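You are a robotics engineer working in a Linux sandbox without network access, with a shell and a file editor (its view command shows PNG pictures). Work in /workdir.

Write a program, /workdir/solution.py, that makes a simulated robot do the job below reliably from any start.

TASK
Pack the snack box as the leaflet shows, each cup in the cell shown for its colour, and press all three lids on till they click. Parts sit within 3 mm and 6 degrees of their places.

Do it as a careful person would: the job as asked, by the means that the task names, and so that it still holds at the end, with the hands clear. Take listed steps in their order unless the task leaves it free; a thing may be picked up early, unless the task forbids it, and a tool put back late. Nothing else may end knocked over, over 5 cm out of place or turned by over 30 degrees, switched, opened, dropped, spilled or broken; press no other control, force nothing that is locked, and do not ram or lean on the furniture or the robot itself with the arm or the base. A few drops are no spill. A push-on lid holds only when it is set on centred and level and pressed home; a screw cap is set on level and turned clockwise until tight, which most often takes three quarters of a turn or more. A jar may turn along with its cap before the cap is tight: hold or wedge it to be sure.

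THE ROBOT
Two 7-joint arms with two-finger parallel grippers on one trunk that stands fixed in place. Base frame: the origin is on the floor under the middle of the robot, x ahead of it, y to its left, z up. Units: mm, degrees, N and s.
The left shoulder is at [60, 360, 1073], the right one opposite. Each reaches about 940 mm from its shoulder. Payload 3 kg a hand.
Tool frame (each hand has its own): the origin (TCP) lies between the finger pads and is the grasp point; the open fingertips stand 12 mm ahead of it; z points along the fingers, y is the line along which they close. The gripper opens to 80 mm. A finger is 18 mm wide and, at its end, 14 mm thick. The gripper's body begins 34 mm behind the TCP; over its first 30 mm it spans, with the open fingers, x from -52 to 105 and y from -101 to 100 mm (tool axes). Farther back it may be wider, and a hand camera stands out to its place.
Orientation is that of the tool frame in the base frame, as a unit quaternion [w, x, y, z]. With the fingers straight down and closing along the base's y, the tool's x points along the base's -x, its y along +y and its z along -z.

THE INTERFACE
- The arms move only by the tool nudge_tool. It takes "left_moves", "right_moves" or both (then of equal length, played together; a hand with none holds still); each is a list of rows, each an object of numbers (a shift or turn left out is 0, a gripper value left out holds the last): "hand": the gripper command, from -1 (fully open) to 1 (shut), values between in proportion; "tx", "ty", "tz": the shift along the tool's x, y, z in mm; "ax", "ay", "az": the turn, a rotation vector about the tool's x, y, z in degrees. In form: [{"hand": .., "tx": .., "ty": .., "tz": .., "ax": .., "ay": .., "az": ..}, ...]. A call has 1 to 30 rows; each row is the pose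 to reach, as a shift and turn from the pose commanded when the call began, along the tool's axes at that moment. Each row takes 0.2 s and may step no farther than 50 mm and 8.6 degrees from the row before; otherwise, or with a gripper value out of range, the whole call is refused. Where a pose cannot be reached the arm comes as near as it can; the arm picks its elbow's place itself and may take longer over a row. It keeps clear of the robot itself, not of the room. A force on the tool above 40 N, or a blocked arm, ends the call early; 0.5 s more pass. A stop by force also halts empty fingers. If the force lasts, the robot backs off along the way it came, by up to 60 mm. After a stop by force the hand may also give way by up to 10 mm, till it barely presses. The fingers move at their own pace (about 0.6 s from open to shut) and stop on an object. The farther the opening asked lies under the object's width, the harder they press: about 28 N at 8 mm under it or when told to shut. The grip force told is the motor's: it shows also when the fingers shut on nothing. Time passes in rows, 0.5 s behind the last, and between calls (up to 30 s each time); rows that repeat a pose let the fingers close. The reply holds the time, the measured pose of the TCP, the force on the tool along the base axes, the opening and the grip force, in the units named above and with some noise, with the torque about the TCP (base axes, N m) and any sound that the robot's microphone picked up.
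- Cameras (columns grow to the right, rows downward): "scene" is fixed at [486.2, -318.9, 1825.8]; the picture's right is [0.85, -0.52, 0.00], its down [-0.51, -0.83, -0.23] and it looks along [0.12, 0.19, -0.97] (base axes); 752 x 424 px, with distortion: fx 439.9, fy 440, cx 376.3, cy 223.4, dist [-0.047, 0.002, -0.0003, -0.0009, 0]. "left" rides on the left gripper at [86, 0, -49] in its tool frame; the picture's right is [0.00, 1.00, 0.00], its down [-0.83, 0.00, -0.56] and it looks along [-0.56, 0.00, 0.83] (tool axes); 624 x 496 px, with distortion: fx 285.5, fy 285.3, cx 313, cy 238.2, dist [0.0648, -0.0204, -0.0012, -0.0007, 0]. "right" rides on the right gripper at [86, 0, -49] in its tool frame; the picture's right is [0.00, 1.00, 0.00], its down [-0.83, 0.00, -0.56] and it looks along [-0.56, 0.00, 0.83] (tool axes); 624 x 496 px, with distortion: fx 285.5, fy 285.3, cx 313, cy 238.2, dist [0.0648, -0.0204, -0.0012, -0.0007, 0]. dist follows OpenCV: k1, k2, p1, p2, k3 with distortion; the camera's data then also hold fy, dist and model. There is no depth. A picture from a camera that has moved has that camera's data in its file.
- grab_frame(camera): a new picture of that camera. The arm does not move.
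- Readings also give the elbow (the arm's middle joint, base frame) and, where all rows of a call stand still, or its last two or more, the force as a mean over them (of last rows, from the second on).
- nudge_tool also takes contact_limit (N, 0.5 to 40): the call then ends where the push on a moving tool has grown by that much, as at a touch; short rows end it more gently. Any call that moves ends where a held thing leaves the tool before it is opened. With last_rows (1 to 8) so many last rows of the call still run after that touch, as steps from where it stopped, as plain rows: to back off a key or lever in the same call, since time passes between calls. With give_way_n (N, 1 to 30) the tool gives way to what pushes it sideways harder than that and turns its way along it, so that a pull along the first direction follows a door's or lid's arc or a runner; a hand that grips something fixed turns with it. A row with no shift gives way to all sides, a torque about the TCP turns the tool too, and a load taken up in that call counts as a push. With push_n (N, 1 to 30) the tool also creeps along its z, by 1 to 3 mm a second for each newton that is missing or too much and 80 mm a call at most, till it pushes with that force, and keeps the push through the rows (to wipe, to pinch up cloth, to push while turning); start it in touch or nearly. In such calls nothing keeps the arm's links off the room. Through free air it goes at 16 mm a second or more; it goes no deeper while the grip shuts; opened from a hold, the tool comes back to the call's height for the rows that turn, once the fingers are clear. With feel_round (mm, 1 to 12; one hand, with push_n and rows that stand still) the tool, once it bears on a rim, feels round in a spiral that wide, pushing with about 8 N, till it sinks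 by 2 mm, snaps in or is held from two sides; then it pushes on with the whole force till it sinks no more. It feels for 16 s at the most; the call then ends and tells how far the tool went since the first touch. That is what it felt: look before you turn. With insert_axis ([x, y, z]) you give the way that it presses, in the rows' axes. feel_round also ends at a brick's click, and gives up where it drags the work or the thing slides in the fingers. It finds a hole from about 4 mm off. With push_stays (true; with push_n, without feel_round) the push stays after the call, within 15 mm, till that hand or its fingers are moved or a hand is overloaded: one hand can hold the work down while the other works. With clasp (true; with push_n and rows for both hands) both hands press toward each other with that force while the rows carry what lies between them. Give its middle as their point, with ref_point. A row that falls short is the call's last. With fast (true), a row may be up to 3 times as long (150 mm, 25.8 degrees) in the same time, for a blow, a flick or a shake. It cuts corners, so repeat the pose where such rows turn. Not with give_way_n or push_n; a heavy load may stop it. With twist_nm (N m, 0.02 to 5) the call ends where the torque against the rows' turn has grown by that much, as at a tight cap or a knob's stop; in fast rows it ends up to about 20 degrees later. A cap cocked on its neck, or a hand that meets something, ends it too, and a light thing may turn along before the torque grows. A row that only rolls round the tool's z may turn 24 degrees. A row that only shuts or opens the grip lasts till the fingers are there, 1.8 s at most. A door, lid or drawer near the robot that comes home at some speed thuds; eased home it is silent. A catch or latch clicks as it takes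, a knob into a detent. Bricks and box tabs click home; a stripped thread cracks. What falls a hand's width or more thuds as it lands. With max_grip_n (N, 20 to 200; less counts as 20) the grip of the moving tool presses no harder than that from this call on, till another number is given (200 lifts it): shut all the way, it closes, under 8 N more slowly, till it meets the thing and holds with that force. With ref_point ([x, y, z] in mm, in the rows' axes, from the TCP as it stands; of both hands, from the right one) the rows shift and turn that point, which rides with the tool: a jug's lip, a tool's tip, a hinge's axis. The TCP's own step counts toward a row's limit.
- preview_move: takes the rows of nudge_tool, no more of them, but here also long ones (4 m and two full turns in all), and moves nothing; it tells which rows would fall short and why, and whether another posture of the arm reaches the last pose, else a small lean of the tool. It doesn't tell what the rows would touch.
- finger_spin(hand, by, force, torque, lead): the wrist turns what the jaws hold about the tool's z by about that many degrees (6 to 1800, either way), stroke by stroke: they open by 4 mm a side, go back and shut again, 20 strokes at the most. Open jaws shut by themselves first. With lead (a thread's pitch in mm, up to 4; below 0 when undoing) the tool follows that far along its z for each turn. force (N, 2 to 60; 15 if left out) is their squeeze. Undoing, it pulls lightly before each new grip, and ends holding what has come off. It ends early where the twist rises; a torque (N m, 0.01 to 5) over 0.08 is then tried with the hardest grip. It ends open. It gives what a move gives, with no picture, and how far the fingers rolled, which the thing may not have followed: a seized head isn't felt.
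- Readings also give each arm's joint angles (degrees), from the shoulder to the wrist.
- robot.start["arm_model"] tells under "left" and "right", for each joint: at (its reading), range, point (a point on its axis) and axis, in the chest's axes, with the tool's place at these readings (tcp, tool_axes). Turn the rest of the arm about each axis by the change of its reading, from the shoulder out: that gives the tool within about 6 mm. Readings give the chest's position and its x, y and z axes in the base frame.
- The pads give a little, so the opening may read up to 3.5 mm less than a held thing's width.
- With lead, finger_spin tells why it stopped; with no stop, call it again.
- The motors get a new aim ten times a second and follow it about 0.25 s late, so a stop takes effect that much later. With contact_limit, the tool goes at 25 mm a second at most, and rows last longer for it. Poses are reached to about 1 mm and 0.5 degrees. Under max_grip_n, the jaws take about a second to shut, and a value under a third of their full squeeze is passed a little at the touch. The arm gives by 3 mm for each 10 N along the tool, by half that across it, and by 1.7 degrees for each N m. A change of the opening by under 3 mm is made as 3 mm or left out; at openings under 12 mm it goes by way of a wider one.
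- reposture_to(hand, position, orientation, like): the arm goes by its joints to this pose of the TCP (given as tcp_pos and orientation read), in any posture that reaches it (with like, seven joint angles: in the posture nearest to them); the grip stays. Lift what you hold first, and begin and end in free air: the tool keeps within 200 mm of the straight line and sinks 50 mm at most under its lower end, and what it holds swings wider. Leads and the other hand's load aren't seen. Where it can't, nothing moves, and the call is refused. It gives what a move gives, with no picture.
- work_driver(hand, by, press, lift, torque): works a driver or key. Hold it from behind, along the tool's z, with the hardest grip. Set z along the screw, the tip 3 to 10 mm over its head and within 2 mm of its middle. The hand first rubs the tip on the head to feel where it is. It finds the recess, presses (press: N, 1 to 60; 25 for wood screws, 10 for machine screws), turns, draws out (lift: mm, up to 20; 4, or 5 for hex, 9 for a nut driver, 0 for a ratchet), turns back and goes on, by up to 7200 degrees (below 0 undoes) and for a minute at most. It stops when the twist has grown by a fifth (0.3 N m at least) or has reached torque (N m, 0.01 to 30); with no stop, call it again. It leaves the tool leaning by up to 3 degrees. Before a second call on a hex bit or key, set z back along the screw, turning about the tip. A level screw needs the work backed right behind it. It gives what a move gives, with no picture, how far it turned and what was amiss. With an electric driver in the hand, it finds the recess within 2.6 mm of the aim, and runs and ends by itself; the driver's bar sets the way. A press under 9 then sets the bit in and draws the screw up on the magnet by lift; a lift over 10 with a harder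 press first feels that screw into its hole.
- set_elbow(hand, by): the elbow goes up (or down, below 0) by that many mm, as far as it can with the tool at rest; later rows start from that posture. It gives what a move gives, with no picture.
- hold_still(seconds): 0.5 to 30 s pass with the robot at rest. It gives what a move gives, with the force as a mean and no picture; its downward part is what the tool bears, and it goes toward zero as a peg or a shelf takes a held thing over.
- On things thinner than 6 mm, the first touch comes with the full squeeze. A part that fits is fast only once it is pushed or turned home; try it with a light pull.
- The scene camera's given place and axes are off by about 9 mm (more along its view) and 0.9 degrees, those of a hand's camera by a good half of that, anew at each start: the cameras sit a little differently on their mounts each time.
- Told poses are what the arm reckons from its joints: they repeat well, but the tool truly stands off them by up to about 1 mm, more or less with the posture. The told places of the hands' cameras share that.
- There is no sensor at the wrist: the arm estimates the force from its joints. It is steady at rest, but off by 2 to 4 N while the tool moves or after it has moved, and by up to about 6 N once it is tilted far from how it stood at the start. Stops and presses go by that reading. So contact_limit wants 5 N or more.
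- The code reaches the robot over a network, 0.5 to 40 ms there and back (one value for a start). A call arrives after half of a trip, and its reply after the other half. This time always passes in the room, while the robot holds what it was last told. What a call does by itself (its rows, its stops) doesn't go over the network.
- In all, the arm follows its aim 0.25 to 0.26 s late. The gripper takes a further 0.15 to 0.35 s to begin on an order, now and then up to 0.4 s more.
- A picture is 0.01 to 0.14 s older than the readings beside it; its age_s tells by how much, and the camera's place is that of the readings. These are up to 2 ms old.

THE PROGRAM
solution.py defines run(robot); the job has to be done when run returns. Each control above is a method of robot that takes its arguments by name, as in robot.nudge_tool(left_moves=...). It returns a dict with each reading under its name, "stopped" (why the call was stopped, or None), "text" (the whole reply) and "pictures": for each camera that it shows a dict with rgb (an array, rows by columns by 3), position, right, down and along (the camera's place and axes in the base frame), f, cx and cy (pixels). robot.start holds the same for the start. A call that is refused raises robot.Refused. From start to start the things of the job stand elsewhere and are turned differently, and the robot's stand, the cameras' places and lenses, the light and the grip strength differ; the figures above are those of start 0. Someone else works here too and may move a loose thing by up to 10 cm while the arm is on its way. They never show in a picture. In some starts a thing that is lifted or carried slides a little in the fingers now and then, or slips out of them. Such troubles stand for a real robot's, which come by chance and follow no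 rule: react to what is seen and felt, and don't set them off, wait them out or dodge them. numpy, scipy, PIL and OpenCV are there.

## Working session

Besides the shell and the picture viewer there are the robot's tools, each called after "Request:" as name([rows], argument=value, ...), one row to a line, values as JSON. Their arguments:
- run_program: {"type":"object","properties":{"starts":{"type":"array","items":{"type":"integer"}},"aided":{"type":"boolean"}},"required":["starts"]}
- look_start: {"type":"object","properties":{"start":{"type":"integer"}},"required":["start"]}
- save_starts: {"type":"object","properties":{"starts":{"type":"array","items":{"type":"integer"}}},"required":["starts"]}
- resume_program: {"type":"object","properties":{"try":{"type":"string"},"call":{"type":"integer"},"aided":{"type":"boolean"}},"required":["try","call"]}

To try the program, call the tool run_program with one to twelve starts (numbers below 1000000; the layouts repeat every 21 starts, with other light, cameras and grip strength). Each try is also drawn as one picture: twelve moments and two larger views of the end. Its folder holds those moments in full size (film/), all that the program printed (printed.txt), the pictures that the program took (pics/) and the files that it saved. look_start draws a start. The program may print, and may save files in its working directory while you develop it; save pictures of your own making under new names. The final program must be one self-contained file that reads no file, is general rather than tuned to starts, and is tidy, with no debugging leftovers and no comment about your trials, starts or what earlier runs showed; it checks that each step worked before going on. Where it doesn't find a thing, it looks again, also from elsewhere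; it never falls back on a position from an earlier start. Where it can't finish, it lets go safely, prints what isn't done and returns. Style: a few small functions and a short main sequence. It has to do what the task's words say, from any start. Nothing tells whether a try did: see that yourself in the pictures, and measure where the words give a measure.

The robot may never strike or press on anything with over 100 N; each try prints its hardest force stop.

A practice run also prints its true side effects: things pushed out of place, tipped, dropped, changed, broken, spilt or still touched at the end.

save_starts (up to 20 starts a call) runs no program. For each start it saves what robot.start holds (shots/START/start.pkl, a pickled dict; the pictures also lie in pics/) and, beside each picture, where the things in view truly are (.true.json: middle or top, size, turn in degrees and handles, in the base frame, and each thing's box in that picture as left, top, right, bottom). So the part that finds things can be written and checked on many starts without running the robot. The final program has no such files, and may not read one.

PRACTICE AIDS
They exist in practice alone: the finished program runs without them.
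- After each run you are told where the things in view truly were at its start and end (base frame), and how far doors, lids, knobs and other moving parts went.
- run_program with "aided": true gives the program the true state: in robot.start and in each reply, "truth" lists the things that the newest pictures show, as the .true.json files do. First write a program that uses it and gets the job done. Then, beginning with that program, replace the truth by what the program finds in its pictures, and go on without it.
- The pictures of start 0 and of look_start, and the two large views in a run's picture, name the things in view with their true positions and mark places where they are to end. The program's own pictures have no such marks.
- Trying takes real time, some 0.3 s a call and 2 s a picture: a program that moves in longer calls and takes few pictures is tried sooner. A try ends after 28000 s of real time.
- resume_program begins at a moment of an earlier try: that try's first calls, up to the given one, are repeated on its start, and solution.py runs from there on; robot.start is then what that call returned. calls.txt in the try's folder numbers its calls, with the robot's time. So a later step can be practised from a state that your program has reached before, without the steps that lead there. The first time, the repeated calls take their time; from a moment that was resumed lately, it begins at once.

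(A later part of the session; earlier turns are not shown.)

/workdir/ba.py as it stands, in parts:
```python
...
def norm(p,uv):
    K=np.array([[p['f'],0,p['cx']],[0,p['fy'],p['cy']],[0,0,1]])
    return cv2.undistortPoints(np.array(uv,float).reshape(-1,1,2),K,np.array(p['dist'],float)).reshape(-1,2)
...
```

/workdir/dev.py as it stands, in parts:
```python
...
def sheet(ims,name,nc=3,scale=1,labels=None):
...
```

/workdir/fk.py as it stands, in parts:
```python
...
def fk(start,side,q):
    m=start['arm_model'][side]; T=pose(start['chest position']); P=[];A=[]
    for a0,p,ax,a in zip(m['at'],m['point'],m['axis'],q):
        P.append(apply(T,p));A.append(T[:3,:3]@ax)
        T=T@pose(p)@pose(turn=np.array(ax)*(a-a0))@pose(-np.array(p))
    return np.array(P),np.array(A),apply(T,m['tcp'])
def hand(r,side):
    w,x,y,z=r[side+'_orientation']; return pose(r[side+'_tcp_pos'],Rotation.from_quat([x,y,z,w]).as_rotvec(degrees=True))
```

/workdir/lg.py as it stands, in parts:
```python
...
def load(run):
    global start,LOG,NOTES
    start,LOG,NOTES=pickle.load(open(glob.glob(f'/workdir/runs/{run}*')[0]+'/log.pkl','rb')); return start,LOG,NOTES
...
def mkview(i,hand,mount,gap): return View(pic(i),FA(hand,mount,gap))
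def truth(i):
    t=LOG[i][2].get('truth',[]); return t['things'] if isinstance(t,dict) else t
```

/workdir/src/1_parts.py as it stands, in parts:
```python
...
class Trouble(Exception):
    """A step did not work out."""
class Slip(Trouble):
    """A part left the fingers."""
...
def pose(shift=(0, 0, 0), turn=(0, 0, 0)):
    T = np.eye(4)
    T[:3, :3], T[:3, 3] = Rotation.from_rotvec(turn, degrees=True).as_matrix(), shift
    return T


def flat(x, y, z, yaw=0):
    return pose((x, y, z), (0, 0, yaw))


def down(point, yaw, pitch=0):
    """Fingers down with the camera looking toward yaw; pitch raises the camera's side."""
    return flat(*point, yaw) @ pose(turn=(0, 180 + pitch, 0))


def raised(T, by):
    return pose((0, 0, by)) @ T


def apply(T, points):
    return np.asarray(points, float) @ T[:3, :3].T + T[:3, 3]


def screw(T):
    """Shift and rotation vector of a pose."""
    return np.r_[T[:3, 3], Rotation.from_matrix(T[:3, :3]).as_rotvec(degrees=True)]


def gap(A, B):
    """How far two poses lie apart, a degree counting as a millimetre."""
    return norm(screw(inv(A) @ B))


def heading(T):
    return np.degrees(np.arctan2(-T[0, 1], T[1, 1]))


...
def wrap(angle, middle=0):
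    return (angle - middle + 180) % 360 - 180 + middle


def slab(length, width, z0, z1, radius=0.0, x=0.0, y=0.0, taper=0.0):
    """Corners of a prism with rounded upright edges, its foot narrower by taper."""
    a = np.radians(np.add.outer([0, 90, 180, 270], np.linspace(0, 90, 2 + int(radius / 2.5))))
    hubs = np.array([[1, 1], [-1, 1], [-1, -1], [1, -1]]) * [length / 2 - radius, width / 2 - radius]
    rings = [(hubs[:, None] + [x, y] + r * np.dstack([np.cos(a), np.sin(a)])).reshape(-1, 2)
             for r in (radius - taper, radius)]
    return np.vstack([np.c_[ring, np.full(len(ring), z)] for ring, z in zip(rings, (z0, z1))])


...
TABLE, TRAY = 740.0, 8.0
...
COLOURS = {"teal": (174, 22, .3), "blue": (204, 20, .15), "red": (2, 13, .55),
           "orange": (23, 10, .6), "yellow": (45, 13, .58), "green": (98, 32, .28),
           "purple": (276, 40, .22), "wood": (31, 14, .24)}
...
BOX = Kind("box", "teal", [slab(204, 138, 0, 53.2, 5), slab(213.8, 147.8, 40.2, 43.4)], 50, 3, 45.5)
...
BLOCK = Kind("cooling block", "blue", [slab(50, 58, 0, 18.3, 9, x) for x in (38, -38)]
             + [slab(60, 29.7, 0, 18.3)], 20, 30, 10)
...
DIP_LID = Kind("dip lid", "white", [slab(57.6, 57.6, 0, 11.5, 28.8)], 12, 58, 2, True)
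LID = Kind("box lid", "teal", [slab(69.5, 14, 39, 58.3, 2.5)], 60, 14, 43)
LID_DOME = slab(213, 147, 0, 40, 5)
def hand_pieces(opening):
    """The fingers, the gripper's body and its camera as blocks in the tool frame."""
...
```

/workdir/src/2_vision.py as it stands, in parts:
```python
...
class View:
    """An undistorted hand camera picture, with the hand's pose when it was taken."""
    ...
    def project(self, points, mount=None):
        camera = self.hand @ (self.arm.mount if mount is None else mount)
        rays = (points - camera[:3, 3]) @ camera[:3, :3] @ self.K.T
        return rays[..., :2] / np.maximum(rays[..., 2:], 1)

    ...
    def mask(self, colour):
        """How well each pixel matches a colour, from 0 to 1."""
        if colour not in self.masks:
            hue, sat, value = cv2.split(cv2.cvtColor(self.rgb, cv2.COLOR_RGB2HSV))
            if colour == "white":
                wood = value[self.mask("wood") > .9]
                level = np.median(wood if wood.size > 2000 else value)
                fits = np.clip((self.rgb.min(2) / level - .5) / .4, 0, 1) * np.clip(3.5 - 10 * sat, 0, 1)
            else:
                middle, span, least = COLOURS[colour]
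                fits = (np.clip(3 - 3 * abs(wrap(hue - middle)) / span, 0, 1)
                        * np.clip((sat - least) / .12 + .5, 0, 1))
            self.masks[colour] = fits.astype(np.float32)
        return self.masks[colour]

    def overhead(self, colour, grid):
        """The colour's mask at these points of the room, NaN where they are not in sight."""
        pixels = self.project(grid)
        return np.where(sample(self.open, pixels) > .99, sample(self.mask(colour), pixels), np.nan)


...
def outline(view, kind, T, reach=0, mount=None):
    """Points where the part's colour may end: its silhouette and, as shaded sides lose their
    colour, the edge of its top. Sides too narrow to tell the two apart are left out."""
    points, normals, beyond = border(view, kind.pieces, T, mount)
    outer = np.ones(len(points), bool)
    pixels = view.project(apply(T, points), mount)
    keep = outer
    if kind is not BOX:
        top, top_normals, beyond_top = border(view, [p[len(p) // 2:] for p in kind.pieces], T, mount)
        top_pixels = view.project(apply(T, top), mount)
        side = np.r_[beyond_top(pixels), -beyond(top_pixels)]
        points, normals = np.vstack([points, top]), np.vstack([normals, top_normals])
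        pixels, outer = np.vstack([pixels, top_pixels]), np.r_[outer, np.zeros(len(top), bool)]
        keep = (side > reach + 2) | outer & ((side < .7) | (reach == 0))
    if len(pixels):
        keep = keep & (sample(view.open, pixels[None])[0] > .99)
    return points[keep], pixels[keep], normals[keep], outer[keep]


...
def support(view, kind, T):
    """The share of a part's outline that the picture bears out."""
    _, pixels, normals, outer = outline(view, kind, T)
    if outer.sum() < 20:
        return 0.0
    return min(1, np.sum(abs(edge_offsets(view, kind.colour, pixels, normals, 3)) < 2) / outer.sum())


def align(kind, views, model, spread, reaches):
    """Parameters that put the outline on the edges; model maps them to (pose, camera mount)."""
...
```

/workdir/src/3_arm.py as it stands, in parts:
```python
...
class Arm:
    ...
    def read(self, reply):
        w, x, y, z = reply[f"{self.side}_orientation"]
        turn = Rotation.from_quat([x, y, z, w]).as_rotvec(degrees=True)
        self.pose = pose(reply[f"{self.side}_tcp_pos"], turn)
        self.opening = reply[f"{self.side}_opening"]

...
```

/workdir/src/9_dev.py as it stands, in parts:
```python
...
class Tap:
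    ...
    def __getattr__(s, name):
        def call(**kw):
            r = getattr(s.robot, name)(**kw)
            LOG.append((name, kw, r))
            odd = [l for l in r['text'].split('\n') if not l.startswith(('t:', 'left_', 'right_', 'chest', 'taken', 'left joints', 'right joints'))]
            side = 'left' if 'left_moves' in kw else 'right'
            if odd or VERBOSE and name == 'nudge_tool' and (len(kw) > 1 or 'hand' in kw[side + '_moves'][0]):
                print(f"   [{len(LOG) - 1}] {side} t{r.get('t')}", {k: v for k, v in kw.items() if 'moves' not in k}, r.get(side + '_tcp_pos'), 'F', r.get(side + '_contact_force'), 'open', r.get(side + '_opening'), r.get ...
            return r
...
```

View /workdir/start0/pics/000_scene.png

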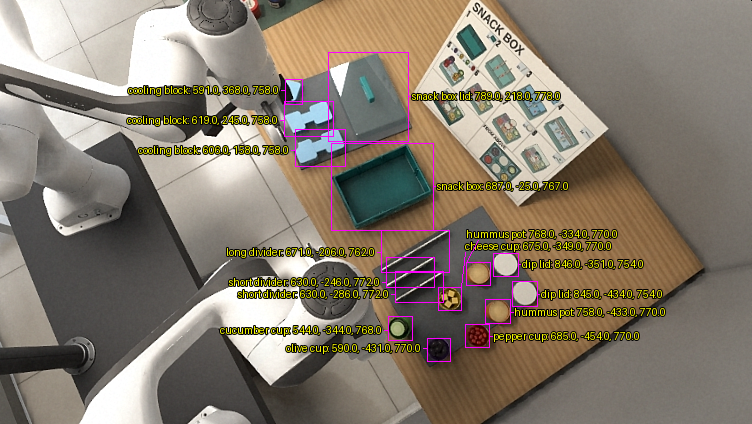

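```bash
cd /workdir && cat dev.py offl.py lg.py fk.py rel.py inh.py mv.py el.py; ls runs; ls runs/*008*; nproc; free -g
```

```text
import pickle,cv2,numpy as np,json
def ray(p,uv):
    K=np.array([[p['f'],0,p['cx']],[0,p['fy'],p['cy']],[0,0,1]])
    n=cv2.undistortPoints(np.array(uv,float).reshape(-1,1,2),K,np.array(p['dist'],float)).reshape(-1,2)
    d=n[:,:1]*p['right']+n[:,1:]*p['down']+p['along']
    return d/np.linalg.norm(d,axis=1,keepdims=True)
def onz(p,uv,z):
    d=ray(p,uv); return p['position']+d*((z-p['position'][2])/d[:,2:])
def tri(obs):
    A=np.zeros((3,3));b=np.zeros(3)
    for p,uv in obs:
        d=ray(p,uv)[0];M=np.eye(3)-np.outer(d,d);A+=M;b+=M@p['position']
    return np.linalg.solve(A,b)
def sheet(ims,name,nc=3,scale=1,labels=None):
    out=[]
    for k,im in enumerate(ims):
        im=np.ascontiguousarray(im[:,:,::-1])
        if scale!=1: im=cv2.resize(im,None,fx=scale,fy=scale,interpolation=cv2.INTER_AREA if scale<1 else cv2.INTER_CUBIC)
        cv2.putText(im,str(labels[k] if labels is not None else k),(4,18),0,0.6,(0,255,255),2); out.append(im)
    while len(out)%nc: out.append(out[0]*0)
    cv2.imwrite('/workdir/tmp/'+name,np.vstack([np.hstack(out[j:j+nc]) for j in range(0,len(out),nc)]),[1,90])
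import pickle,glob,numpy as np,cv2,time
from dev import sheet
np.set_printoptions(linewidth=200,suppress=True,precision=2)
exec(''.join(open(f).read() for f in sorted(glob.glob('/workdir/src/[1-8]*.py'))))
class FA:
    def __init__(s,T,mount,opening,cal=True): s.pose,s.mount,s.opening,s.calibrated=T,mount,opening,cal
def draw(v,kind,T,im=None,col=(1,0,1),s=1):
    if im is None: im=cv2.resize(v.rgb*(.6+.4*v.open[...,None]),None,fx=s,fy=s,interpolation=cv2.INTER_CUBIC)
    for a in outline(v,kind,T)[1]: cv2.circle(im,tuple(np.round((a+.5)*s-.5).astype(int).tolist()),1 if s>1 else 0,col,-1)
    return im
def u8(im): return (np.clip(im,0,1)*255).astype(np.uint8)
def desc(T,h=0):
    p=apply(T,[0,0,h]); return f"({p[0]:.1f},{p[1]:.1f},{p[2]-h:.1f}) y{heading(T):.1f} t{tilt(T):.1f}"
def crop(v,kind,T,reach=2,s=3,half=150,gain=1.3):
    im=cv2.resize(v.rgb*(.6+.4*v.open[...,None])*gain,None,fx=s,fy=s,interpolation=cv2.INTER_CUBIC)
    for a in outline(v,kind,T,reach)[1]: cv2.circle(im,tuple(np.round((a+.5)*s-.5).astype(int).tolist()),1,(1,0,1),-1)
    for a in match(v,kind,T,reach)[2]: cv2.circle(im,tuple(np.round((a+.5)*s-.5).astype(int).tolist()),1,(0,1,0),-1)
    u=np.clip((v.project(apply(T,[0,0,kind.height*.7]))*s).astype(int),0,[624*s,496*s])
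    return u8(np.pad(im,((half,half),(half,half),(0,0)))[u[1]:u[1]+2*half,u[0]:u[0]+2*half])
from offl import *
import sys
def load(run):
    global start,LOG,NOTES
    start,LOG,NOTES=pickle.load(open(glob.glob(f'/workdir/runs/{run}*')[0]+'/log.pkl','rb')); return start,LOG,NOTES
KINDS={k.name:k for k in list(globals().values()) if isinstance(k,Kind)}
def pic(i): return list(LOG[i][2]['pictures'].values())[0]
def mkview(i,hand,mount,gap): return View(pic(i),FA(hand,mount,gap))
def truth(i):
    t=LOG[i][2].get('truth',[]); return t['things'] if isinstance(t,dict) else t
from lg import *
def fk(start,side,q):
    m=start['arm_model'][side]; T=pose(start['chest position']); P=[];A=[]
    for a0,p,ax,a in zip(m['at'],m['point'],m['axis'],q):
        P.append(apply(T,p));A.append(T[:3,:3]@ax)
        T=T@pose(p)@pose(turn=np.array(ax)*(a-a0))@pose(-np.array(p))
    return np.array(P),np.array(A),apply(T,m['tcp'])
def hand(r,side):
    w,x,y,z=r[side+'_orientation']; return pose(r[side+'_tcp_pos'],Rotation.from_quat([x,y,z,w]).as_rotvec(degrees=True))
import pickle,sys,numpy as np
np.set_printoptions(linewidth=250,suppress=True,precision=1)
start,LOG,NOTES=pickle.load(open(sys.argv[1]+'/log.pkl','rb'))
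last={}
for i,(n,k,r) in enumerate(LOG):
    if n!='grab_frame' or 'truth' not in r: continue
    th=r['truth']; th=th['things'] if isinstance(th,dict) else th
    b=[t for t in th if t['name']=='snack box']
    if not b: continue
    b=b[0]; a=np.radians(b['yaw']); R=np.array([[np.cos(a),np.sin(a)],[-np.sin(a),np.cos(a)]])
    s=[]
    for t in th:
        d=R@(np.array(t['centre'][:2])-b['centre'][:2])
        if t is not b and abs(d[0])<100 and abs(d[1])<67 and t['centre'][2]<790 and 'divider' not in t['name']:
            s.append((t['name'].split()[0][:4],round(d[0],1),round(d[1],1)))
    s=' '.join(f'{a}({x},{y})' for a,x,y in sorted(s))
    line=f"{b['centre'][:2]} {b['yaw']} {s}"
    if line!=last: print(i,line)
    last=line
print(th[0]); print(type(r['truth']), r['truth'].keys() if isinstance(r['truth'],dict) else '')
from fk import *
np.set_printoptions(precision=1)
start,LOG,NOTES=load(sys.argv[1])
def tpose(i,kind,near):
    c=[t for t in truth(i) if t['name'].endswith(kind.name)]
    t=min(c,key=lambda t:norm(t['centre']-near)); return t
prev=None
for n,(what,name,T,vs) in enumerate(NOTES):
    if what!='held': continue
    i,H,mount,gapp=vs[0]; kind=KINDS[name]
    try: t=tpose(i,kind,H[:3,3])
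    except ValueError: continue
    tr=apply(inv(H),t['centre']); est=apply(inv(H)@T,(0,0,kind.height/2))
    v=mkview(*vs[0])
    s=f"true {tr} t{t['tilt']} est-true {est-tr} t{tilt(T):.1f} s{support(v,kind,T):.2f} p{np.degrees(np.arcsin(H[2,0])):.0f}"
    if H[2,3]>822 and prev and prev[0]==name: print(f'n{n}',name[:9],prev[1],'->',s,'| slide',tr-prev[2])
    prev=(name,s,tr)
for i,(n,k,r) in enumerate(LOG):
    if 'left the tool' in r['text']:
        side='left' if 'left_moves' in k else 'right'
        print('SLIP',i,r['stopped'][:20],r[side+'_tcp_pos'],'from',[x[2][side+'_tcp_pos'] for x in LOG[:i] if side+'_moves' in x[1]][-1],r.get('heard'))
        for t in truth(i+1):
            if norm(np.array(t['centre'][:2])-r[side+'_tcp_pos'][:2])<110: print('    ',t['name'],t['centre'],t['yaw'],t['tilt'])
from fk import *
np.set_printoptions(precision=0)
# unexplained jumps of things between pictures
for run in sys.argv[1:]:
    start,LOG,NOTES=load(run)
    known={}
    for i,(n,k,r) in enumerate(LOG):
        if n!='grab_frame': continue
        by={}
        for t in truth(i): by.setdefault(t['name'],[]).append(t)
        for name,ts in by.items():
            old=known.setdefault(name,[])
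            for t in ts:
                c=np.array(t['centre'])
                if old and min(norm(c-o) for o in old)>6 and i>56 and c[2]<780:
                    inbox=any(b['name']=='snack box' and b is not t and norm(np.array(b['centre'][:2])-c[:2])<85 for b in truth(i))
                    if not inbox: print(run,i,name,c,t['yaw'],t['tilt'],'nearest old',min(old,key=lambda o:norm(c-o)))
                old.append(c)
from lg import *
np.set_printoptions(precision=0)
run,side,a,b,step=sys.argv[1],sys.argv[2],*map(int,sys.argv[3:6])
start,LOG,NOTES=load(run)
k=0
for i,(n,kw,r) in enumerate(LOG[:b]):
    if i>=a and side+'_moves' in kw:
        k+=1
        if k%step: continue
        w,x,y,z=r[side+'_orientation']; T=pose(r[side+'_tcp_pos'],Rotation.from_quat([x,y,z,w]).as_rotvec(degrees=True))
        print(i,np.array(r[side+'_tcp_pos']),f"y{heading(T):.0f} p{np.degrees(np.arcsin(T[2,0])):.0f}",np.array(r[side+'_joint angles']),np.array(r[side+'_elbow']),'OUT' if 'out of reach' in r['text'] else '')
002_start1
003_start12
004_start12
005_start12
006_start1
007_start1
008_start0
008_start19
008_start2
008_start5
runs/008_start0:
calls.txt
film
film.png
log.pkl
pics
printed.txt
solution.py

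runs/008_start19:
calls.txt
film
film.png
log.pkl
pics
printed.txt
solution.py

runs/008_start2:
calls.txt
film
film.png
log.pkl
pics
printed.txt
solution.py

runs/008_start5:
calls.txt
film
film.png
log.pkl
pics
printed.txt
solution.py
2
               total        used        free      shared  buff/cache   available
Mem:               3           0           3           0           0           3
Swap:              0           0           0
```

```bash
cd /workdir && python3 - <<'E'
from fk import *
start,LOG,NOTES=load('008_start19')
for s in ('left','right'): print(s,start['arm_model'][s]['range'], start['arm_model'][s]['at'])
seen=set()
for run in ('008_start19','008_start5','008_start2'):
  start,LOG,NOTES=load(run)
  for i,(n,k,r) in enumerate(LOG):
    odd=[l for l in r['text'].split('\n') if not l.startswith(('t:', 'left_', 'right_', 'chest', 'taken', 'left joints', 'right joints'))]
    for l in odd:
        key=''.join(c for c in l if c.isalpha())[:40]
        if key not in seen: seen.add(key); print(run,i,repr(r['stopped'])[:30],'|',l[:400])
print(LOG[0][2].keys())
E
python3 el.py 008_start19 right 0 200 2 | tail -32
```

```text
left [[-164.0, 164.0], [-99.0, 99.0], [-164.0, 164.0], [6.0, 174.0], [-164.0, 164.0], [-33.0, 179.0], [-209.0, 119.0]] [9.08, -6.11, 6.12, 121.71, 0.73, 64.34, 14.9]
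right [[-164.0, 164.0], [-99.0, 99.0], [-164.0, 164.0], [6.0, 174.0], [-164.0, 164.0], [-33.0, 179.0], [-209.0, 119.0]] [9.64, -11.46, 6.71, 135.36, 1.63, 56.06, 15.34]
008_start19 30 None | right hand out of reach, approached as far as the arm can: row 8 (row 8: the arm is stretched; short by 3.0 mm and 7.0 degrees)
008_start19 55 'stopped in row 12 (right hand | the right forearm leant on something, up to 42 N
008_start19 55 'stopped in row 12 (right hand | stops so far: 1
008_start19 55 'stopped in row 12 (right hand | stopped in row 12 (right hand): the arm was blocked (forearm on something outside); the commanded pose is now the measured one
008_start5 91 "stopped in row 3 (right hand) | stopped in row 3 (right hand): the force on the tool changed by as much as was asked; the commanded pose now lies on the row's line, as far along as the tool got
008_start5 428 'stopped in row 5 (right hand) | hardest press of base, trunk or arm so far: 38 N
008_start5 525 'stopped in row 3 (right hand) | stopped in row 3 (right hand): the arm was blocked; the commanded pose is now the measured one
008_start5 528 None | left hand out of reach, approached as far as the arm can: row 12 (row 12: the arm is stretched; short by 4.0 mm and 7.0 degrees)
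008_start5 547 "stopped in row 4 (left hand): | stopped in row 4 (left hand): the force on the tool changed by as much as was asked; the commanded pose now lies on the row's line, as far along as the tool got
008_start2 164 'stopped in row 4 (left hand): | stopped in row 4 (left hand): the held thing left the tool; the commanded pose is now the measured one
008_start2 475 "stopped in row 18 (right hand | heard: snap
dict_keys(['stopped', 'text', 't', 'left_tcp_pos', 'left_orientation', 'left_contact_force', 'left_ft_torque', 'left_opening', 'left_gripper_force', 'left_joint angles', 'left_elbow', 'right_tcp_pos', 'right_orientation', 'right_contact_force', 'right_ft_torque', 'right_opening', 'right_gripper_force', 'right_joint angles', 'right_elbow', "right joints allow a turn about the tool's z of", 'chest position', 'chest axes', 'truth', 'pictures'])
28 [795.  54. 926.] y-161 p24 [  16.   57.   23.   63.  -32.   42. -154.] [ 346. -246. 1183.] 
31 [772.  68. 930.] y150 p16 [  32.   74.    8.   24.  -22.   77. -112.] [ 330. -176. 1084.] OUT
35 [765.  67. 931.] y144 p14 [  34.   71.    1.   28.  -15.   77. -107.] [ 329. -177. 1100.] OUT
39 [762.  59. 931.] y137 p13 [  34.   71.    1.   26.  -14.   80. -101.] [ 331. -179. 1097.] OUT
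43 [766.  46. 932.] y133 p11 [ 32.  72.   2.  24. -12.  81. -99.] [ 335. -185. 1092.] OUT
47 [ 711. -159.  984.] y17 p24 [ 34.  52. -31.  54.  21. 102.  -9.] [ 328. -234. 1210.] 
51 [ 825. -307.  964.] y4 p-1 [ 24.  52. -35.  62.  29.  72. -12.] [ 345. -282. 1213.] 
55 [ 502. -372.  967.] y3 p-0 [ 49. -14. -51. 146. -17.  44.   8.] [  91. -422. 1392.] 
```

```bash
cd /workdir && python3 - <<'E'
from fk import *
np.set_printoptions(precision=0)
for run in ('007_start1','008_start5','008_start2'):
  start,LOG,NOTES=load(run)
  prev=None;k0=0
  for i,(n,k,r) in enumerate(LOG):
    if 'right_moves' in k:
        p=np.array(r['right_tcp_pos']);q=np.array(r['right_joint angles'])
        if prev is not None and norm(p-prev[0])>150 and k0<14 and i>60:
            k0+=1
            print(run,i,prev[0],'->',p,'j3',round(prev[1][2]),'->',round(q[2]),'j1',round(q[0]),'j2',round(q[1]),'elb',np.array(r['right_elbow']))
        prev=(p,q)
  print(min(r['right_elbow'][1] for n,k,r in LOG if 'right_elbow' in r))
E
```

```text
007_start1 66 [ 559. -245.  864.] -> [623.  19. 864.] j3 0 -> 16 j1 20 j2 38 elb [ 294. -251. 1273.]
007_start1 79 [605.  33. 936.] -> [ 584. -279.  913.] j3 7 -> -3 j1 12 j2 22 elb [ 254. -324. 1333.]
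007_start1 93 [ 559. -285.  864.] -> [560.  20. 865.] j3 -4 -> 14 j1 24 j2 30 elb [ 260. -250. 1307.]
007_start1 106 [606.  35. 936.] -> [ 430. -420.  969.] j3 4 -> -15 j1 4 j2 -22 elb [  17. -384. 1396.]
007_start1 189 [ 430. -420.  969.] -> [ 621. -194.  891.] j3 -15 -> -2 j1 18 j2 33 elb [ 290. -287. 1293.]
007_start1 203 [ 600. -206.  845.] -> [592.  19. 844.] j3 -4 -> -1 j1 37 j2 35 elb [ 261. -213. 1284.]
007_start1 215 [605.  32. 937.] -> [ 537. -438.  910.] j3 6 -> -12 j1 2 j2 16 elb [ 227. -371. 1354.]
007_start1 229 [ 508. -439.  867.] -> [523.  54. 866.] j3 -11 -> 9 j1 33 j2 28 elb [ 239. -228. 1312.]
007_start1 242 [607.  34. 936.] -> [ 632. -343.  908.] j3 6 -> -6 j1 7 j2 30 elb [ 288. -341. 1306.]
007_start1 256 [ 606. -348.  867.] -> [656. -17. 868.] j3 -6 -> 6 j1 24 j2 38 elb [ 292. -244. 1271.]
007_start1 269 [606.  33. 936.] -> [ 547. -345.  910.] j3 6 -> -7 j1 9 j2 17 elb [ 228. -345. 1352.]
007_start1 283 [ 521. -349.  867.] -> [660.  50. 867.] j3 -8 -> 6 j1 30 j2 45 elb [ 300. -213. 1239.]
007_start1 295 [606.  31. 936.] -> [ 638. -452.  909.] j3 5 -> -11 j1 0 j2 32 elb [ 297. -375. 1298.]
007_start1 309 [ 612. -452.  867.] -> [523. -14. 868.] j3 -25 -> 6 j1 31 j2 22 elb [ 224. -253. 1334.]
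-398.1
008_start5 71 [ 429. -419.  969.] -> [ 671. -158.  915.] j3 -23 -> -11 j1 26 j2 42 elb [ 311. -253. 1253.]
008_start5 86 [ 653. -161.  869.] -> [627.  -2. 869.] j3 -15 -> 3 j1 30 j2 35 elb [ 275. -232. 1283.]
008_start5 99 [628.  40. 906.] -> [ 661. -184.  915.] j3 -5 -> -11 j1 31 j2 32 elb [ 271. -253. 1298.]
008_start5 111 [ 653. -201.  869.] -> [691.  -1. 868.] j3 -17 -> 3 j1 27 j2 45 elb [ 308. -227. 1239.]
008_start5 123 [660.  23. 907.] -> [ 429. -420.  971.] j3 -3 -> -21 j1 11 j2 -23 elb [  13. -400. 1394.]
008_start5 207 [ 429. -420.  971.] -> [ 727. -137.  893.] j3 -21 -> -7 j1 18 j2 49 elb [ 340. -279. 1220.]
008_start5 209 [ 727. -137.  893.] -> [ 428. -419.  970.] j3 -7 -> -22 j1 12 j2 -23 elb [  13. -402. 1393.]
008_start5 219 [ 428. -419.  970.] -> [ 558. -225.  987.] j3 -22 -> -11 j1 25 j2 14 elb [ 209. -306. 1359.]
008_start5 221 [ 558. -225.  987.] -> [ 597. -386.  988.] j3 -11 -> -18 j1 14 j2 18 elb [ 234. -344. 1349.]
008_start5 223 [ 597. -386.  988.] -> [ 756. -366.  986.] j3 -18 -> -16 j1 8 j2 49 elb [ 350. -340. 1222.]
008_start5 256 [692. -23. 905.] -> [ 625. -366.  911.] j3 -6 -> -22 j1 14 j2 24 elb [ 260. -342. 1330.]
008_start5 268 [ 618. -348.  872.] -> [725. -33. 873.] j3 -18 -> -4 j1 29 j2 47 elb [ 315. -225. 1227.]
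008_start5 282 [693. -10. 922.] -> [ 769. -248.  908.] j3 -2 -> -4 j1 16 j2 36 elb [ 305. -296. 1280.]
008_start5 295 [ 780. -268.  872.] -> [592.  31. 871.] j3 -9 -> -2 j1 38 j2 33 elb [ 252. -212. 1292.]
-422.1
008_start2 69 [616.  77. 923.] -> [ 560. -118.  909.] j3 1 -> -3 j1 34 j2 21 elb [ 221. -256. 1338.]
008_start2 82 [ 560. -145.  869.] -> [628.  89. 868.] j3 -11 -> -10 j1 46 j2 45 elb [ 265. -169. 1240.]
008_start2 96 [585. 102. 898.] -> [ 537. -171.  909.] j3 2 -> -3 j1 28 j2 7 elb [ 170. -308. 1376.]
008_start2 111 [ 560. -186.  869.] -> [616.  23. 868.] j3 -12 -> -10 j1 44 j2 36 elb [ 253. -196. 1279.]
008_start2 125 [659.   6. 898.] -> [ 430. -420.  970.] j3 -1 -> -21 j1 11 j2 -23 elb [  16. -399. 1394.]
008_start2 245 [ 430. -420.  970.] -> [622. -91. 888.] j3 -21 -> -4 j1 29 j2 40 elb [ 296. -238. 1263.]
008_start2 258 [ 584. -106.  850.] -> [621.  40. 849.] j3 -9 -> 7 j1 29 j2 40 elb [ 288. -220. 1261.]
008_start2 272 [579.  70. 897.] -> [ 441. -239.  902.] j3 2 -> -8 j1 27 j2 -8 elb [ 100. -352. 1397.]
008_start2 287 [ 461. -258.  873.] -> [578.  -4. 871.] j3 -44 -> -20 j1 53 j2 30 elb [ 219. -195. 1306.]
008_start2 301 [572.  45. 914.] -> [ 611. -221.  904.] j3 -16 -> -24 j1 42 j2 26 elb [ 234. -249. 1326.]
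008_start2 316 [ 606. -247.  872.] -> [668. 114. 872.] j3 -30 -> -16 j1 48 j2 56 elb [ 282. -148. 1185.]
008_start2 330 [625. 128. 915.] -> [ 682. -133.  904.] j3 -15 -> -19 j1 41 j2 29 elb [ 246. -236. 1311.]
008_start2 345 [ 705. -150.  872.] -> [603. 126. 872.] j3 -29 -> -18 j1 56 j2 47 elb [ 242. -141. 1233.]
008_start2 359 [558. 138. 914.] -> [ 578. -329.  903.] j3 -16 -> -16 j1 16 j2 8 elb [ 184. -348. 1375.]
-403.9
```

```bash
cd /workdir && cat > t3.py <<'E'
from fk import *
ims=[];lab=[]
for run in ('007_start1','008_start5','008_start2'):
    start,LOG,NOTES=load(run)
    for n,(what,name,T,vs) in enumerate(NOTES):
        if what=='after' and name=='cooling block':
            v=mkview(*vs[0]); hsv=cv2.cvtColor(v.rgb,cv2.COLOR_RGB2HSV)
            px=v.project(apply(T,[[38,0,18],[-38,0,18]])).astype(int)
            wood=np.median(hsv[...,2][v.mask('wood')>.9])
            print(run,n,[hsv[p[1],p[0]] for p in px],round(wood,2),round(support(v,BLOCK,T),2))
            if len(ims)<12 and n%2==0 or len(ims)<2:
                ims+= [u8(v.rgb[100:400,140:490]),u8(np.dstack([v.mask('blue')]*3)[100:400,140:490])]; lab+=[run,n]
sheet(ims[:8],'a.jpg',4,1,lab)
E
python3 t3.py
```

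```text
007_start1 12 [array([205.66,   0.33,   0.56], dtype=float32), array([204.16,   0.39,   0.67], dtype=float32)] 0.53 0.47
007_start1 16 [array([204.61,   0.37,   0.49], dtype=float32), array([204.8 ,   0.4 ,   0.56], dtype=float32)] 0.49 0.65
007_start1 20 [array([204.89,   0.4 ,   0.52], dtype=float32), array([204.58,   0.42,   0.52], dtype=float32)] 0.49 0.37
008_start5 20 [array([206.96,   0.41,   0.61], dtype=float32), array([207.97,   0.34,   0.78], dtype=float32)] 0.72 0.11
008_start5 26 [array([205.42,   0.39,   0.83], dtype=float32), array([208.05,   0.33,   0.86], dtype=float32)] 0.76 0.2
008_start5 32 [array([205.82,   0.4 ,   0.64], dtype=float32), array([208.48,   0.34,   0.67], dtype=float32)] 0.6 0.21
008_start2 20 [array([204.34,   0.29,   0.62], dtype=float32), array([204.42,   0.36,   0.56], dtype=float32)] 0.55 0.31
008_start2 28 [array([203.9 ,   0.28,   0.66], dtype=float32), array([204.3 ,   0.34,   0.63], dtype=float32)] 0.62 0.29
008_start2 36 [array([204.79,   0.29,   0.54], dtype=float32), array([205.03,   0.35,   0.49], dtype=float32)] 0.54 0.3
```

View /workdir/tmp/a.jpg

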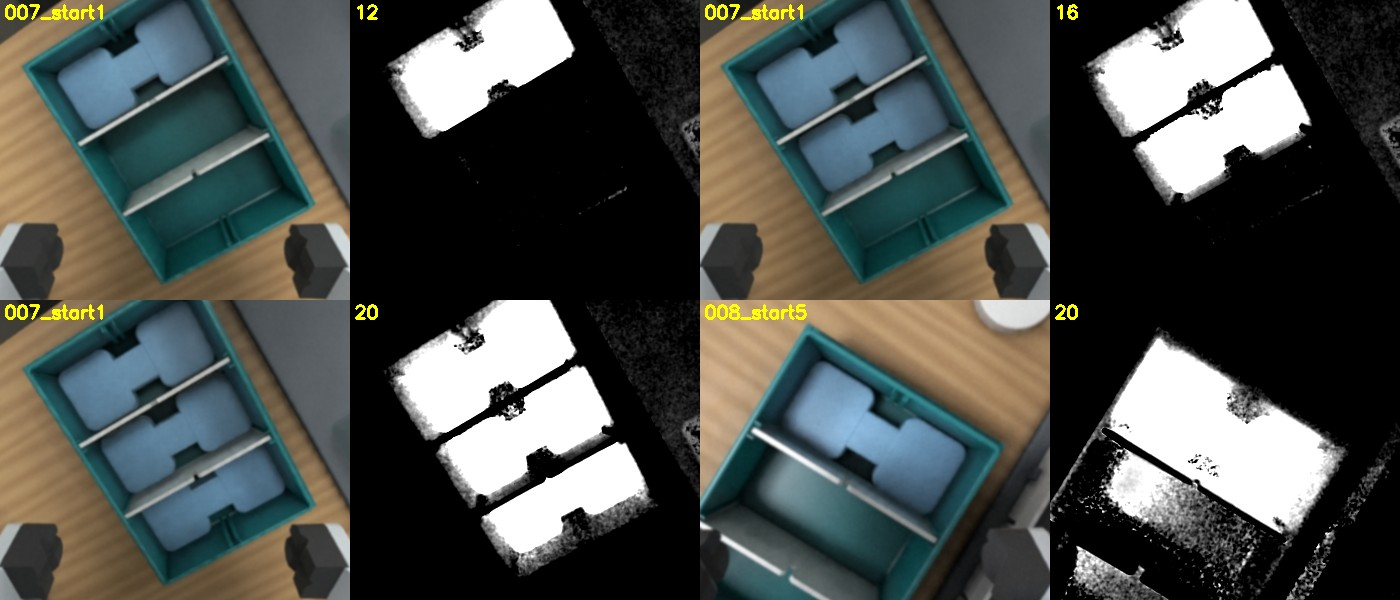

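```bash
cd /workdir && python3 - <<'E'
import re
p='src/1_parts.py'; s=open(p).read()
s=s.replace('''def slab(length''','''def unit(vector):
    return vector / norm(vector)


def slab(length''')
s=s.replace('slab(69.5, 14, 39, 58.3, 2.5)], 60, 14, 43)','slab(70.5, 15.7, 39, 58.3, 2.5)], 60, 15.7, 43)')
open(p,'w').write(s)
p='src/2_vision.py'; s=open(p).read()
old=s[s.index('            if colour == "white":\n                wood'):s.index('            self.masks[colour] = fits')]
new='''            if colour == "white":
                fits = np.clip((self.paleness(value) - .5) / .4, 0, 1) * np.clip(3.5 - 10 * sat, 0, 1)
            else:
                middle, span, least = COLOURS[colour]
                fits = (np.clip(3 - 3 * abs(wrap(hue - middle)) / span, 0, 1)
                        * np.clip((sat - least) / .12 + .5, 0, 1))
            if colour == "blue":
                fits *= np.clip((self.paleness(value) - .2) / .25, 0, 1)
'''
s=s.replace(old,new)
s=s.replace('''    def overhead(self''','''    def paleness(self, value):
        """Each pixel's weakest channel against the brightness of the table."""
        wood = value[self.mask("wood") > .9]
        return self.rgb.min(2) / np.median(wood if wood.size > 2000 else value)

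    def overhead(self''')
s=s.replace('''    keep = outer
    if kind is not BOX:''','''    keep = points[:, 2] > 20  # the box's foot is lost in its shadow
    if kind is not BOX:''')
open(p,'w').write(s)
E
python3 t3.py | awk '{print $1,$2,$NF}' | tr '\n' ';'
cat > t4.py <<'E'
from fk import *
np.set_printoptions(precision=1)
for run in ('007_start1','008_start5','008_start2','008_start19'):
    start,LOG,NOTES=load(run)
    for n,(what,name,T,vs) in enumerate(NOTES):
        if what=='calib':
            side=list(LOG[vs[0][0]][2]['pictures'])[0]
            p=start['pictures'][side]; cam=np.eye(4); cam[:3]=np.transpose([p[k] for k in ("right","down","along","position")])
            told=pose(*screw(inv(hand(start,side))@cam).reshape(2,3))
            views=[mkview(i,H,told,g) for i,H,m,g in vs]
            box,mount=align(BOX,views,lambda x:(flat(*T[:2,3],TABLE,heading(T))@flat(*x[:4]),told@pose(x[4:7],x[7:])),(15,15,1,3,6,6,12,1,1,1),(30,20,12,8,5,3,2,2))
            t=[t for t in truth(vs[0][0]) if t['name']=='snack box'][0]
            for v in views: v.arm.mount=mount
            print(run,side,'old',screw(inv(told)@vs[0][2]),'new',screw(inv(told)@mount),'err',T[:3,3]-t['centre']+[0,0,27],box[:3,3]-t['centre']+[0,0,27],round(min(support(v,BOX,box) for v in views),2))
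E
python3 t4.py
```

```text
007_start1 12 0.94;007_start1 16 0.94;007_start1 20 0.64;008_start5 20 0.72;008_start5 26 0.78;008_start5 32 0.98;008_start2 20 0.91;008_start2 28 0.66;008_start2 36 0.81;008_start5 left old [ 6.3  4.2 12.5 -0.5 -0.4  0.3] new [ 6.4  4.  12.9 -0.5 -0.5  0.3] err [ 0.7 -0.1 -0.7] [ 0.7 -0.  -1.1] 0.95
008_start5 right old [ 1.5  4.5  2.6  0.4  0.3 -0.2] new [ 1.5  4.5  2.6  0.4  0.3 -0.2] err [-0.6  0.7 -0.3] [-0.6  0.7 -0.3] 0.98
008_start2 left old [-0.8 -2.5 13.3  0.3  0.4 -0.2] new [-1.  -2.3 13.3  0.3  0.4 -0.3] err [ 0.2  0.7 -0.1] [ 0.2  0.7 -0.1] 0.95
008_start2 right old [-2.4 -3.4 -5.3 -0.3 -0.5  0.3] new [-2.4 -3.4 -5.2 -0.3 -0.5  0.3] err [-0.1  0.3 -0.1] [-0.1  0.3 -0.2] 0.93
008_start19 left old [-1.3 -4.1 -3.  -0.1  0.3  0.1] new [-0.9 -4.2 -2.8 -0.2  0.2  0.2] err [ 0.3  0.6 -0.8] [ 0.2  0.6 -0.8] 0.9
008_start19 right old [ 1.4  0.9 -1.3 -0.2 -0.1 -0.1] new [ 1.4  0.9 -1.3 -0.2 -0.1 -0.1] err [1.  1.  0.7] [1.  1.  0.7] 0.99
```

```bash
cd /workdir && df -h . | tail -1; du -sh runs/*; cat > src/3_arm.py <<'E'

# ---------------------------------------------------------------- moving

ROW = ("tx", "ty", "tz", "ax", "ay", "az")
CLEAR = TABLE + 82  # all that stands on the table ends below this height
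AIM = 34  # the camera looks across the fingers at this angle
SPAN = 712  # the wrist gets this far from the shoulder
HAND = np.vstack(hand_pieces(80))


class Arm:
    """One arm with its gripper and camera."""

    def __init__(self, robot, side):
        self.robot, self.side, self.sign = robot, side, 1 if side == "left" else -1
        self.read(robot.start)
        picture, camera = robot.start["pictures"][side], np.eye(4)
        camera[:3] = np.transpose([picture[key] for key in ("right", "down", "along", "position")])
        self.mount = pose(*screw(inv(self.pose) @ camera).reshape(2, 3))
        self.shoulder = np.add(robot.start["chest position"], robot.start["arm_model"][side]["point"][1])
        self.aim, self.load, self.calibrated, self.clicked = self.pose, None, False, False
        self.far, self.wall = np.inf, -np.inf

    def read(self, reply):
        w, x, y, z = reply[f"{self.side}_orientation"]
        turn = Rotation.from_quat([x, y, z, w]).as_rotvec(degrees=True)
        self.pose = pose(reply[f"{self.side}_tcp_pos"], turn)
        self.opening, self.joints = reply[f"{self.side}_opening"], reply[f"{self.side}_joint angles"]

    def send(self, rows, **options):
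        """Play rows; True where they ended at a touch that was asked for."""
        reply = self.robot.nudge_tool(**{f"{self.side}_moves": rows}, **options)
        self.read(reply)
        stop = reply["stopped"] or ""
        aim = self.aim @ pose(*np.reshape([rows[-1].get(key, 0) for key in ROW], (2, 3)))
        trust = 1 if stop or gap(aim, self.pose) > 3 or "push_n" in options else .2
        self.aim = aim @ pose(*screw(inv(aim) @ self.pose).reshape(2, 3) * trust)
        self.clicked |= "snap" in str(reply.get("heard"))
        if self.load and ("left the tool" in stop or self.opening < max(self.load.width - 5, 1.2)):
            raise Slip(f"the {self.load.kind.name} slipped out of the {self.side} hand")
        if stop and "as was asked" not in stop:
            raise Trouble(stop)
        return bool(stop)

    def wrist(self, T):
        """The wrist's middle, from the shoulder, and its axis at this pose of the hand."""
        hub = flange = T[:3, 3] - 207 * T[:3, 2] - self.shoulder
        for _ in range(3):
            span, level = norm(hub), norm(hub[:2])
            bend = .21 + np.arccos(min(1, (span ** 2 + 393 ** 2 - 327 ** 2) / (2 * 393 * span)))
            slope = np.arctan2(hub[2], level) - bend
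            axis = unit(np.cross([*hub[:2] / level, np.tan(slope)], T[:3, 2]))
            hub = flange - 88 * np.cross(T[:3, 2], axis)
        return hub, axis

    def twist(self, T):
        """The last joint's angle from the middle of its range."""
        across = self.wrist(T)[1] @ T[:3, :3]
        return wrap(np.degrees(np.arctan2(-across[0], across[1])) + 45 * self.sign)

    def bearing(self, point):
        return np.degrees(np.arctan2(point[1] - self.shoulder[1], point[0] - self.shoulder[0]))

    def strain(self, T):
        """How far a pose lies beyond easy reach or past the parts, toward the leaflet or the wall."""
        x, y, z = apply(T, HAND).T
        return np.clip([norm(self.wrist(T)[0]) - SPAN, abs(self.twist(T)) - 154,
                        max(x - .8 * (z - TABLE)) - self.far, self.wall - min(y)], 0, None).sum()

    def drawn_in(self, T, span):
        """The nearest pose at which the wrist is no farther out than that."""
        hub = self.wrist(T)[0]
        return pose(-unit(hub) * (1, 1, 0) * 1.1 * max(0, norm(hub) - span)) @ T

    def path(self, goal, pace):
        """Poses on the straight way to a goal, turning about the vertical the way the wrist can."""
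        start, way = self.aim, goal[:3, 3] - self.aim[:3, 3]
        _, _, z, w = Rotation.from_matrix((goal @ inv(start))[:3, :3]).as_quat()
        swing = wrap(2 * np.degrees(np.arctan2(z, w)), self.twist(goal) - self.twist(start))
        lean = screw(inv(flat(0, 0, 0, swing) @ start) @ goal)[3:]
        angle = abs(swing) + norm(lean)
        count = 1 + int(max(norm(way) / pace + angle / 16, angle / 8))
        for part in np.arange(1, count) / count:
            T = flat(0, 0, 0, swing * part) @ start @ pose(turn=lean * part)
            T[:3, 3] = start[:3, 3] + way * part
            yield self.drawn_in(T, SPAN + 4)
        yield from (goal, goal)

    def move(self, goal, pace=40, **options):
        """Go straight to a pose, pace mm to a row; True where a touch ended the move."""
        for _ in range(5):
            rows = [dict(zip(ROW, screw(inv(self.aim) @ T).tolist())) for T in self.path(goal, pace)]
            if self.send(rows[:21], **options):
                return True
            if len(rows) <= 21:
                break
        return False

    def reach(self, goal, pace=15):
        self.move(goal, pace)
        if gap(self.pose, goal) > 3.5:
            raise Trouble(f"the {self.side} arm falls short of a pose")

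    def lifted(self, T):
        """That pose, high enough for the hand and its load to pass over the table's things."""
        points = np.vstack([HAND, apply(self.load.held, self.load.kind.bulk)]) if self.load else HAND
        return raised(T, max(0, CLEAR - apply(T, points)[:, 2].min()))

    def travel(self, goal):
        near = gap(self.aim, pose((*goal[:2, 3], self.aim[2, 3])) @ pose(turn=screw(goal)[3:])) < 20
        for T in [] if near else [self.lifted(self.aim), self.lifted(goal)]:
            if min(gap(T, self.aim), gap(T, goal)) > 2:
                self.move(T, 25 if self.load else 40)
        self.move(goal, 25 if self.load else 40)
        if abs(self.joints[2]) > 20 and not self.load:
            self.read(self.robot.set_elbow(hand=self.side, by=100))
            self.aim = self.pose

    def grip(self, opening):
        self.load = None
        self.send([{"hand": float(np.clip(1 - opening / 40, -1, 1))}] * 3)

    def look(self):
        return View(self.robot.grab_frame(camera=self.side)["pictures"][self.side], self)

    def aimed(self, T, point, distance):
        """The hand turned as in T, with its camera looking at a point from that far."""
        return pose(point - apply(T @ self.mount, (0, 0, distance))) @ T

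    def vantage(self, point, distance, turns=(0, -60, -120, -170, 60), steepest=10):
        """A steep view of a point that is in easy reach; a load stays as it hangs."""
        def view(turn, slant):
            T = down(point, self.bearing(point) + turn * self.sign, AIM - slant)
            return self.aimed(T, point, distance + max(0, slant - AIM) * 5)

        def cost(choice):
            T = view(*choice)
            return (self.strain(T) + choice[1] + abs(self.twist(T) - self.twist(self.aim)) / 30
                    + max(0, 360 - norm(self.wrist(T)[0])) / 4)

        if self.load:
            return self.drawn_in(self.aimed(self.aim, point, distance + 40), SPAN)
        return self.drawn_in(view(*min(product(turns, range(steepest, 65, 5)), key=cost)), SPAN)

    def look_from(self, T):
        if self.opening < 75 and not self.load:
            self.move(self.lifted(self.aim))
            self.grip(80)
        self.travel(T)
        return self.look()
E
cat > t5.py <<'E'
from fk import *
np.set_printoptions(precision=1)
class R: pass
for run in ('008_start5','008_start2'):
    start,LOG,NOTES=load(run); r0=R(); r0.start=start
    for side in ('left','right'):
        a=Arm(r0,side); e=[];h=[]
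        for n,k,r in LOG:
            if side+'_moves' in k:
                T=hand(r,side); q=r[side+'_joint angles']
                e.append(a.twist(T)-(q[6]+45)*a.sign); P,A,_=fk(start,side,q); h.append(norm(a.wrist(T)[0])-norm(P[5]-a.shoulder))
        print(run,side,np.percentile(e,[0,10,50,90,100]),np.percentile(h,[0,10,50,90,100]))
t=time.time(); [a.strain(T) for _ in range(200)]; print((time.time()-t)/200)
E
mv src/4_job.py src/old_job.txt; python3 t5.py
```

```text
/dev/vda        252G  2.1G   80G   3% /
1.2M	runs/002_start1
26M	runs/003_start12
5.9M	runs/004_start12
64M	runs/005_start12
7.3M	runs/006_start1
114M	runs/007_start1
33M	runs/008_start0
42M	runs/008_start19
182M	runs/008_start2
178M	runs/008_start5
008_start5 left [-18.5  -9.1  -0.5   4.1   7. ] [-12.3  -1.4  -0.3   0.1   0.8]
008_start5 right [-14.1  -8.8  -2.2  10.7  12.4] [-3.3 -2.5 -0.5  0.5  2.2]
008_start2 left [-21.6 -12.3  -4.4   0.1   5.7] [-9.6 -2.4 -0.3  0.3  1.4]
008_start2 right [-20.4 -16.4  -5.4   4.7  24.2] [-7.1 -4.  -0.6  0.2  4.4]
0.00030624985694885257
```

```bash
cd /workdir && python3 - <<'E'
import json,glob,cv2
ys=[]
for s in range(20):
    j=json.load(open(glob.glob(f'shots/{s}/pics/*scene*.true.json')[0])); th=j['things'] if isinstance(j,dict) else j
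    b=[t for t in th if t['name']=='snack box']
    ys.append((s,b[0]['centre'][:2],b[0]['yaw']) if b else (s,None))
print(ys); print(j.keys() if isinstance(j,dict) else '', b)
im=cv2.imread('runs/008_start2/film.png'); print(im.shape)
h=im.shape[0]; cv2.imwrite('tmp/a.jpg',im[int(h*.55):])
E
```

```text
[(0, [687.0, -25.0], 174.0), (1, [661.0, 0.0], 8.0), (2, [662.0, 85.0], -101.0), (3, [604.0, 59.0], -179.0), (4, [639.0, 77.0], -72.0), (5, [722.0, 107.0], 178.0), (6, [805.0, -49.0], 17.0), (7, [732.0, -69.0], -166.0), (8, [716.0, 8.0], 6.0), (9, [677.0, -29.0], -56.0), (10, [674.0, 59.0], -96.0), (11, [702.0, 63.0], 82.0), (12, [518.0, 10.0], 111.0), (13, [719.0, -65.0], -12.0), (14, [672.0, 52.0], -72.0), (15, [681.0, 78.0], -153.0), (16, [636.0, 24.0], 168.0), (17, [771.0, 31.0], 26.0), (18, [480.0, 4.0], -143.0), (19, [811.0, 60.0], -97.0)]
dict_keys(['time_s', 'things']) [{'name': 'snack box', 'centre': [811.0, 60.0, 767.0], 'size': [214.0, 148.0, 54.0], 'yaw': -97.0, 'tilt': 0, 'foot_top_z': [740.0, 794.0], 'box': [295, 178, 390, 270]}]
(1000, 1280, 3)
```

View /workdir/tmp/a.jpg

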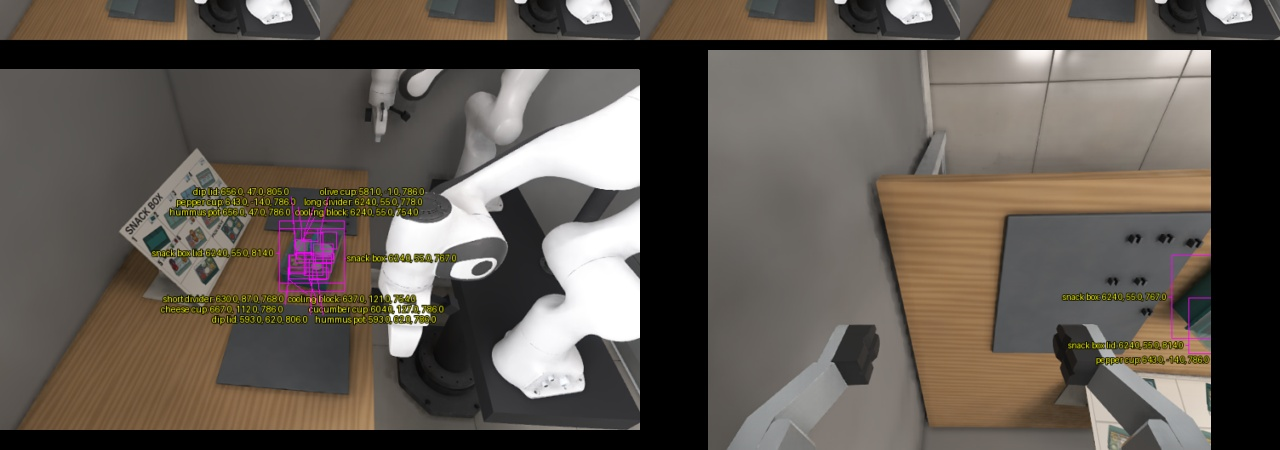

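```bash
cd /workdir && cat > t6.py <<'E'
from offl import *
import json
ims=[]
for s in range(20):
    st=pickle.load(open(f'shots/{s}/start.pkl','rb')); p=st['pictures']['scene']
    th=json.load(open(glob.glob(f'shots/{s}/pics/*scene*.true.json')[0]))['things']
    sd=[t for t in th if t['name']=='short divider']
    x0=sd[0]['centre'][0]+295 if sd else 930
    ys=max(t['centre'][1] for t in sd)+221 if sd else 0
    u,v=np.meshgrid(np.arange(260,-260,-1.5),np.arange(340,-20,-1.5))
    P=np.dstack([x0+v*np.cos(np.radians(50)),ys+u,740+v*np.sin(np.radians(50))])
    d=P-p['position']; c=np.dstack([d@p['right'],d@p['down'],d@p['along']])
    K=np.array([[p['f'],0,p['cx']],[0,p['fy'],p['cy']],[0,0,1]])
    px=cv2.projectPoints(c.reshape(-1,3),np.zeros(3),np.zeros(3),K,np.array(p['dist'],float))[0].reshape(*u.shape,2).astype(np.float32)
    ims.append(cv2.remap(p['rgb'],px,None,cv2.INTER_CUBIC))
sheet(ims,'a.jpg',5)
E
python3 t6.py
```

```text
(no output)
```

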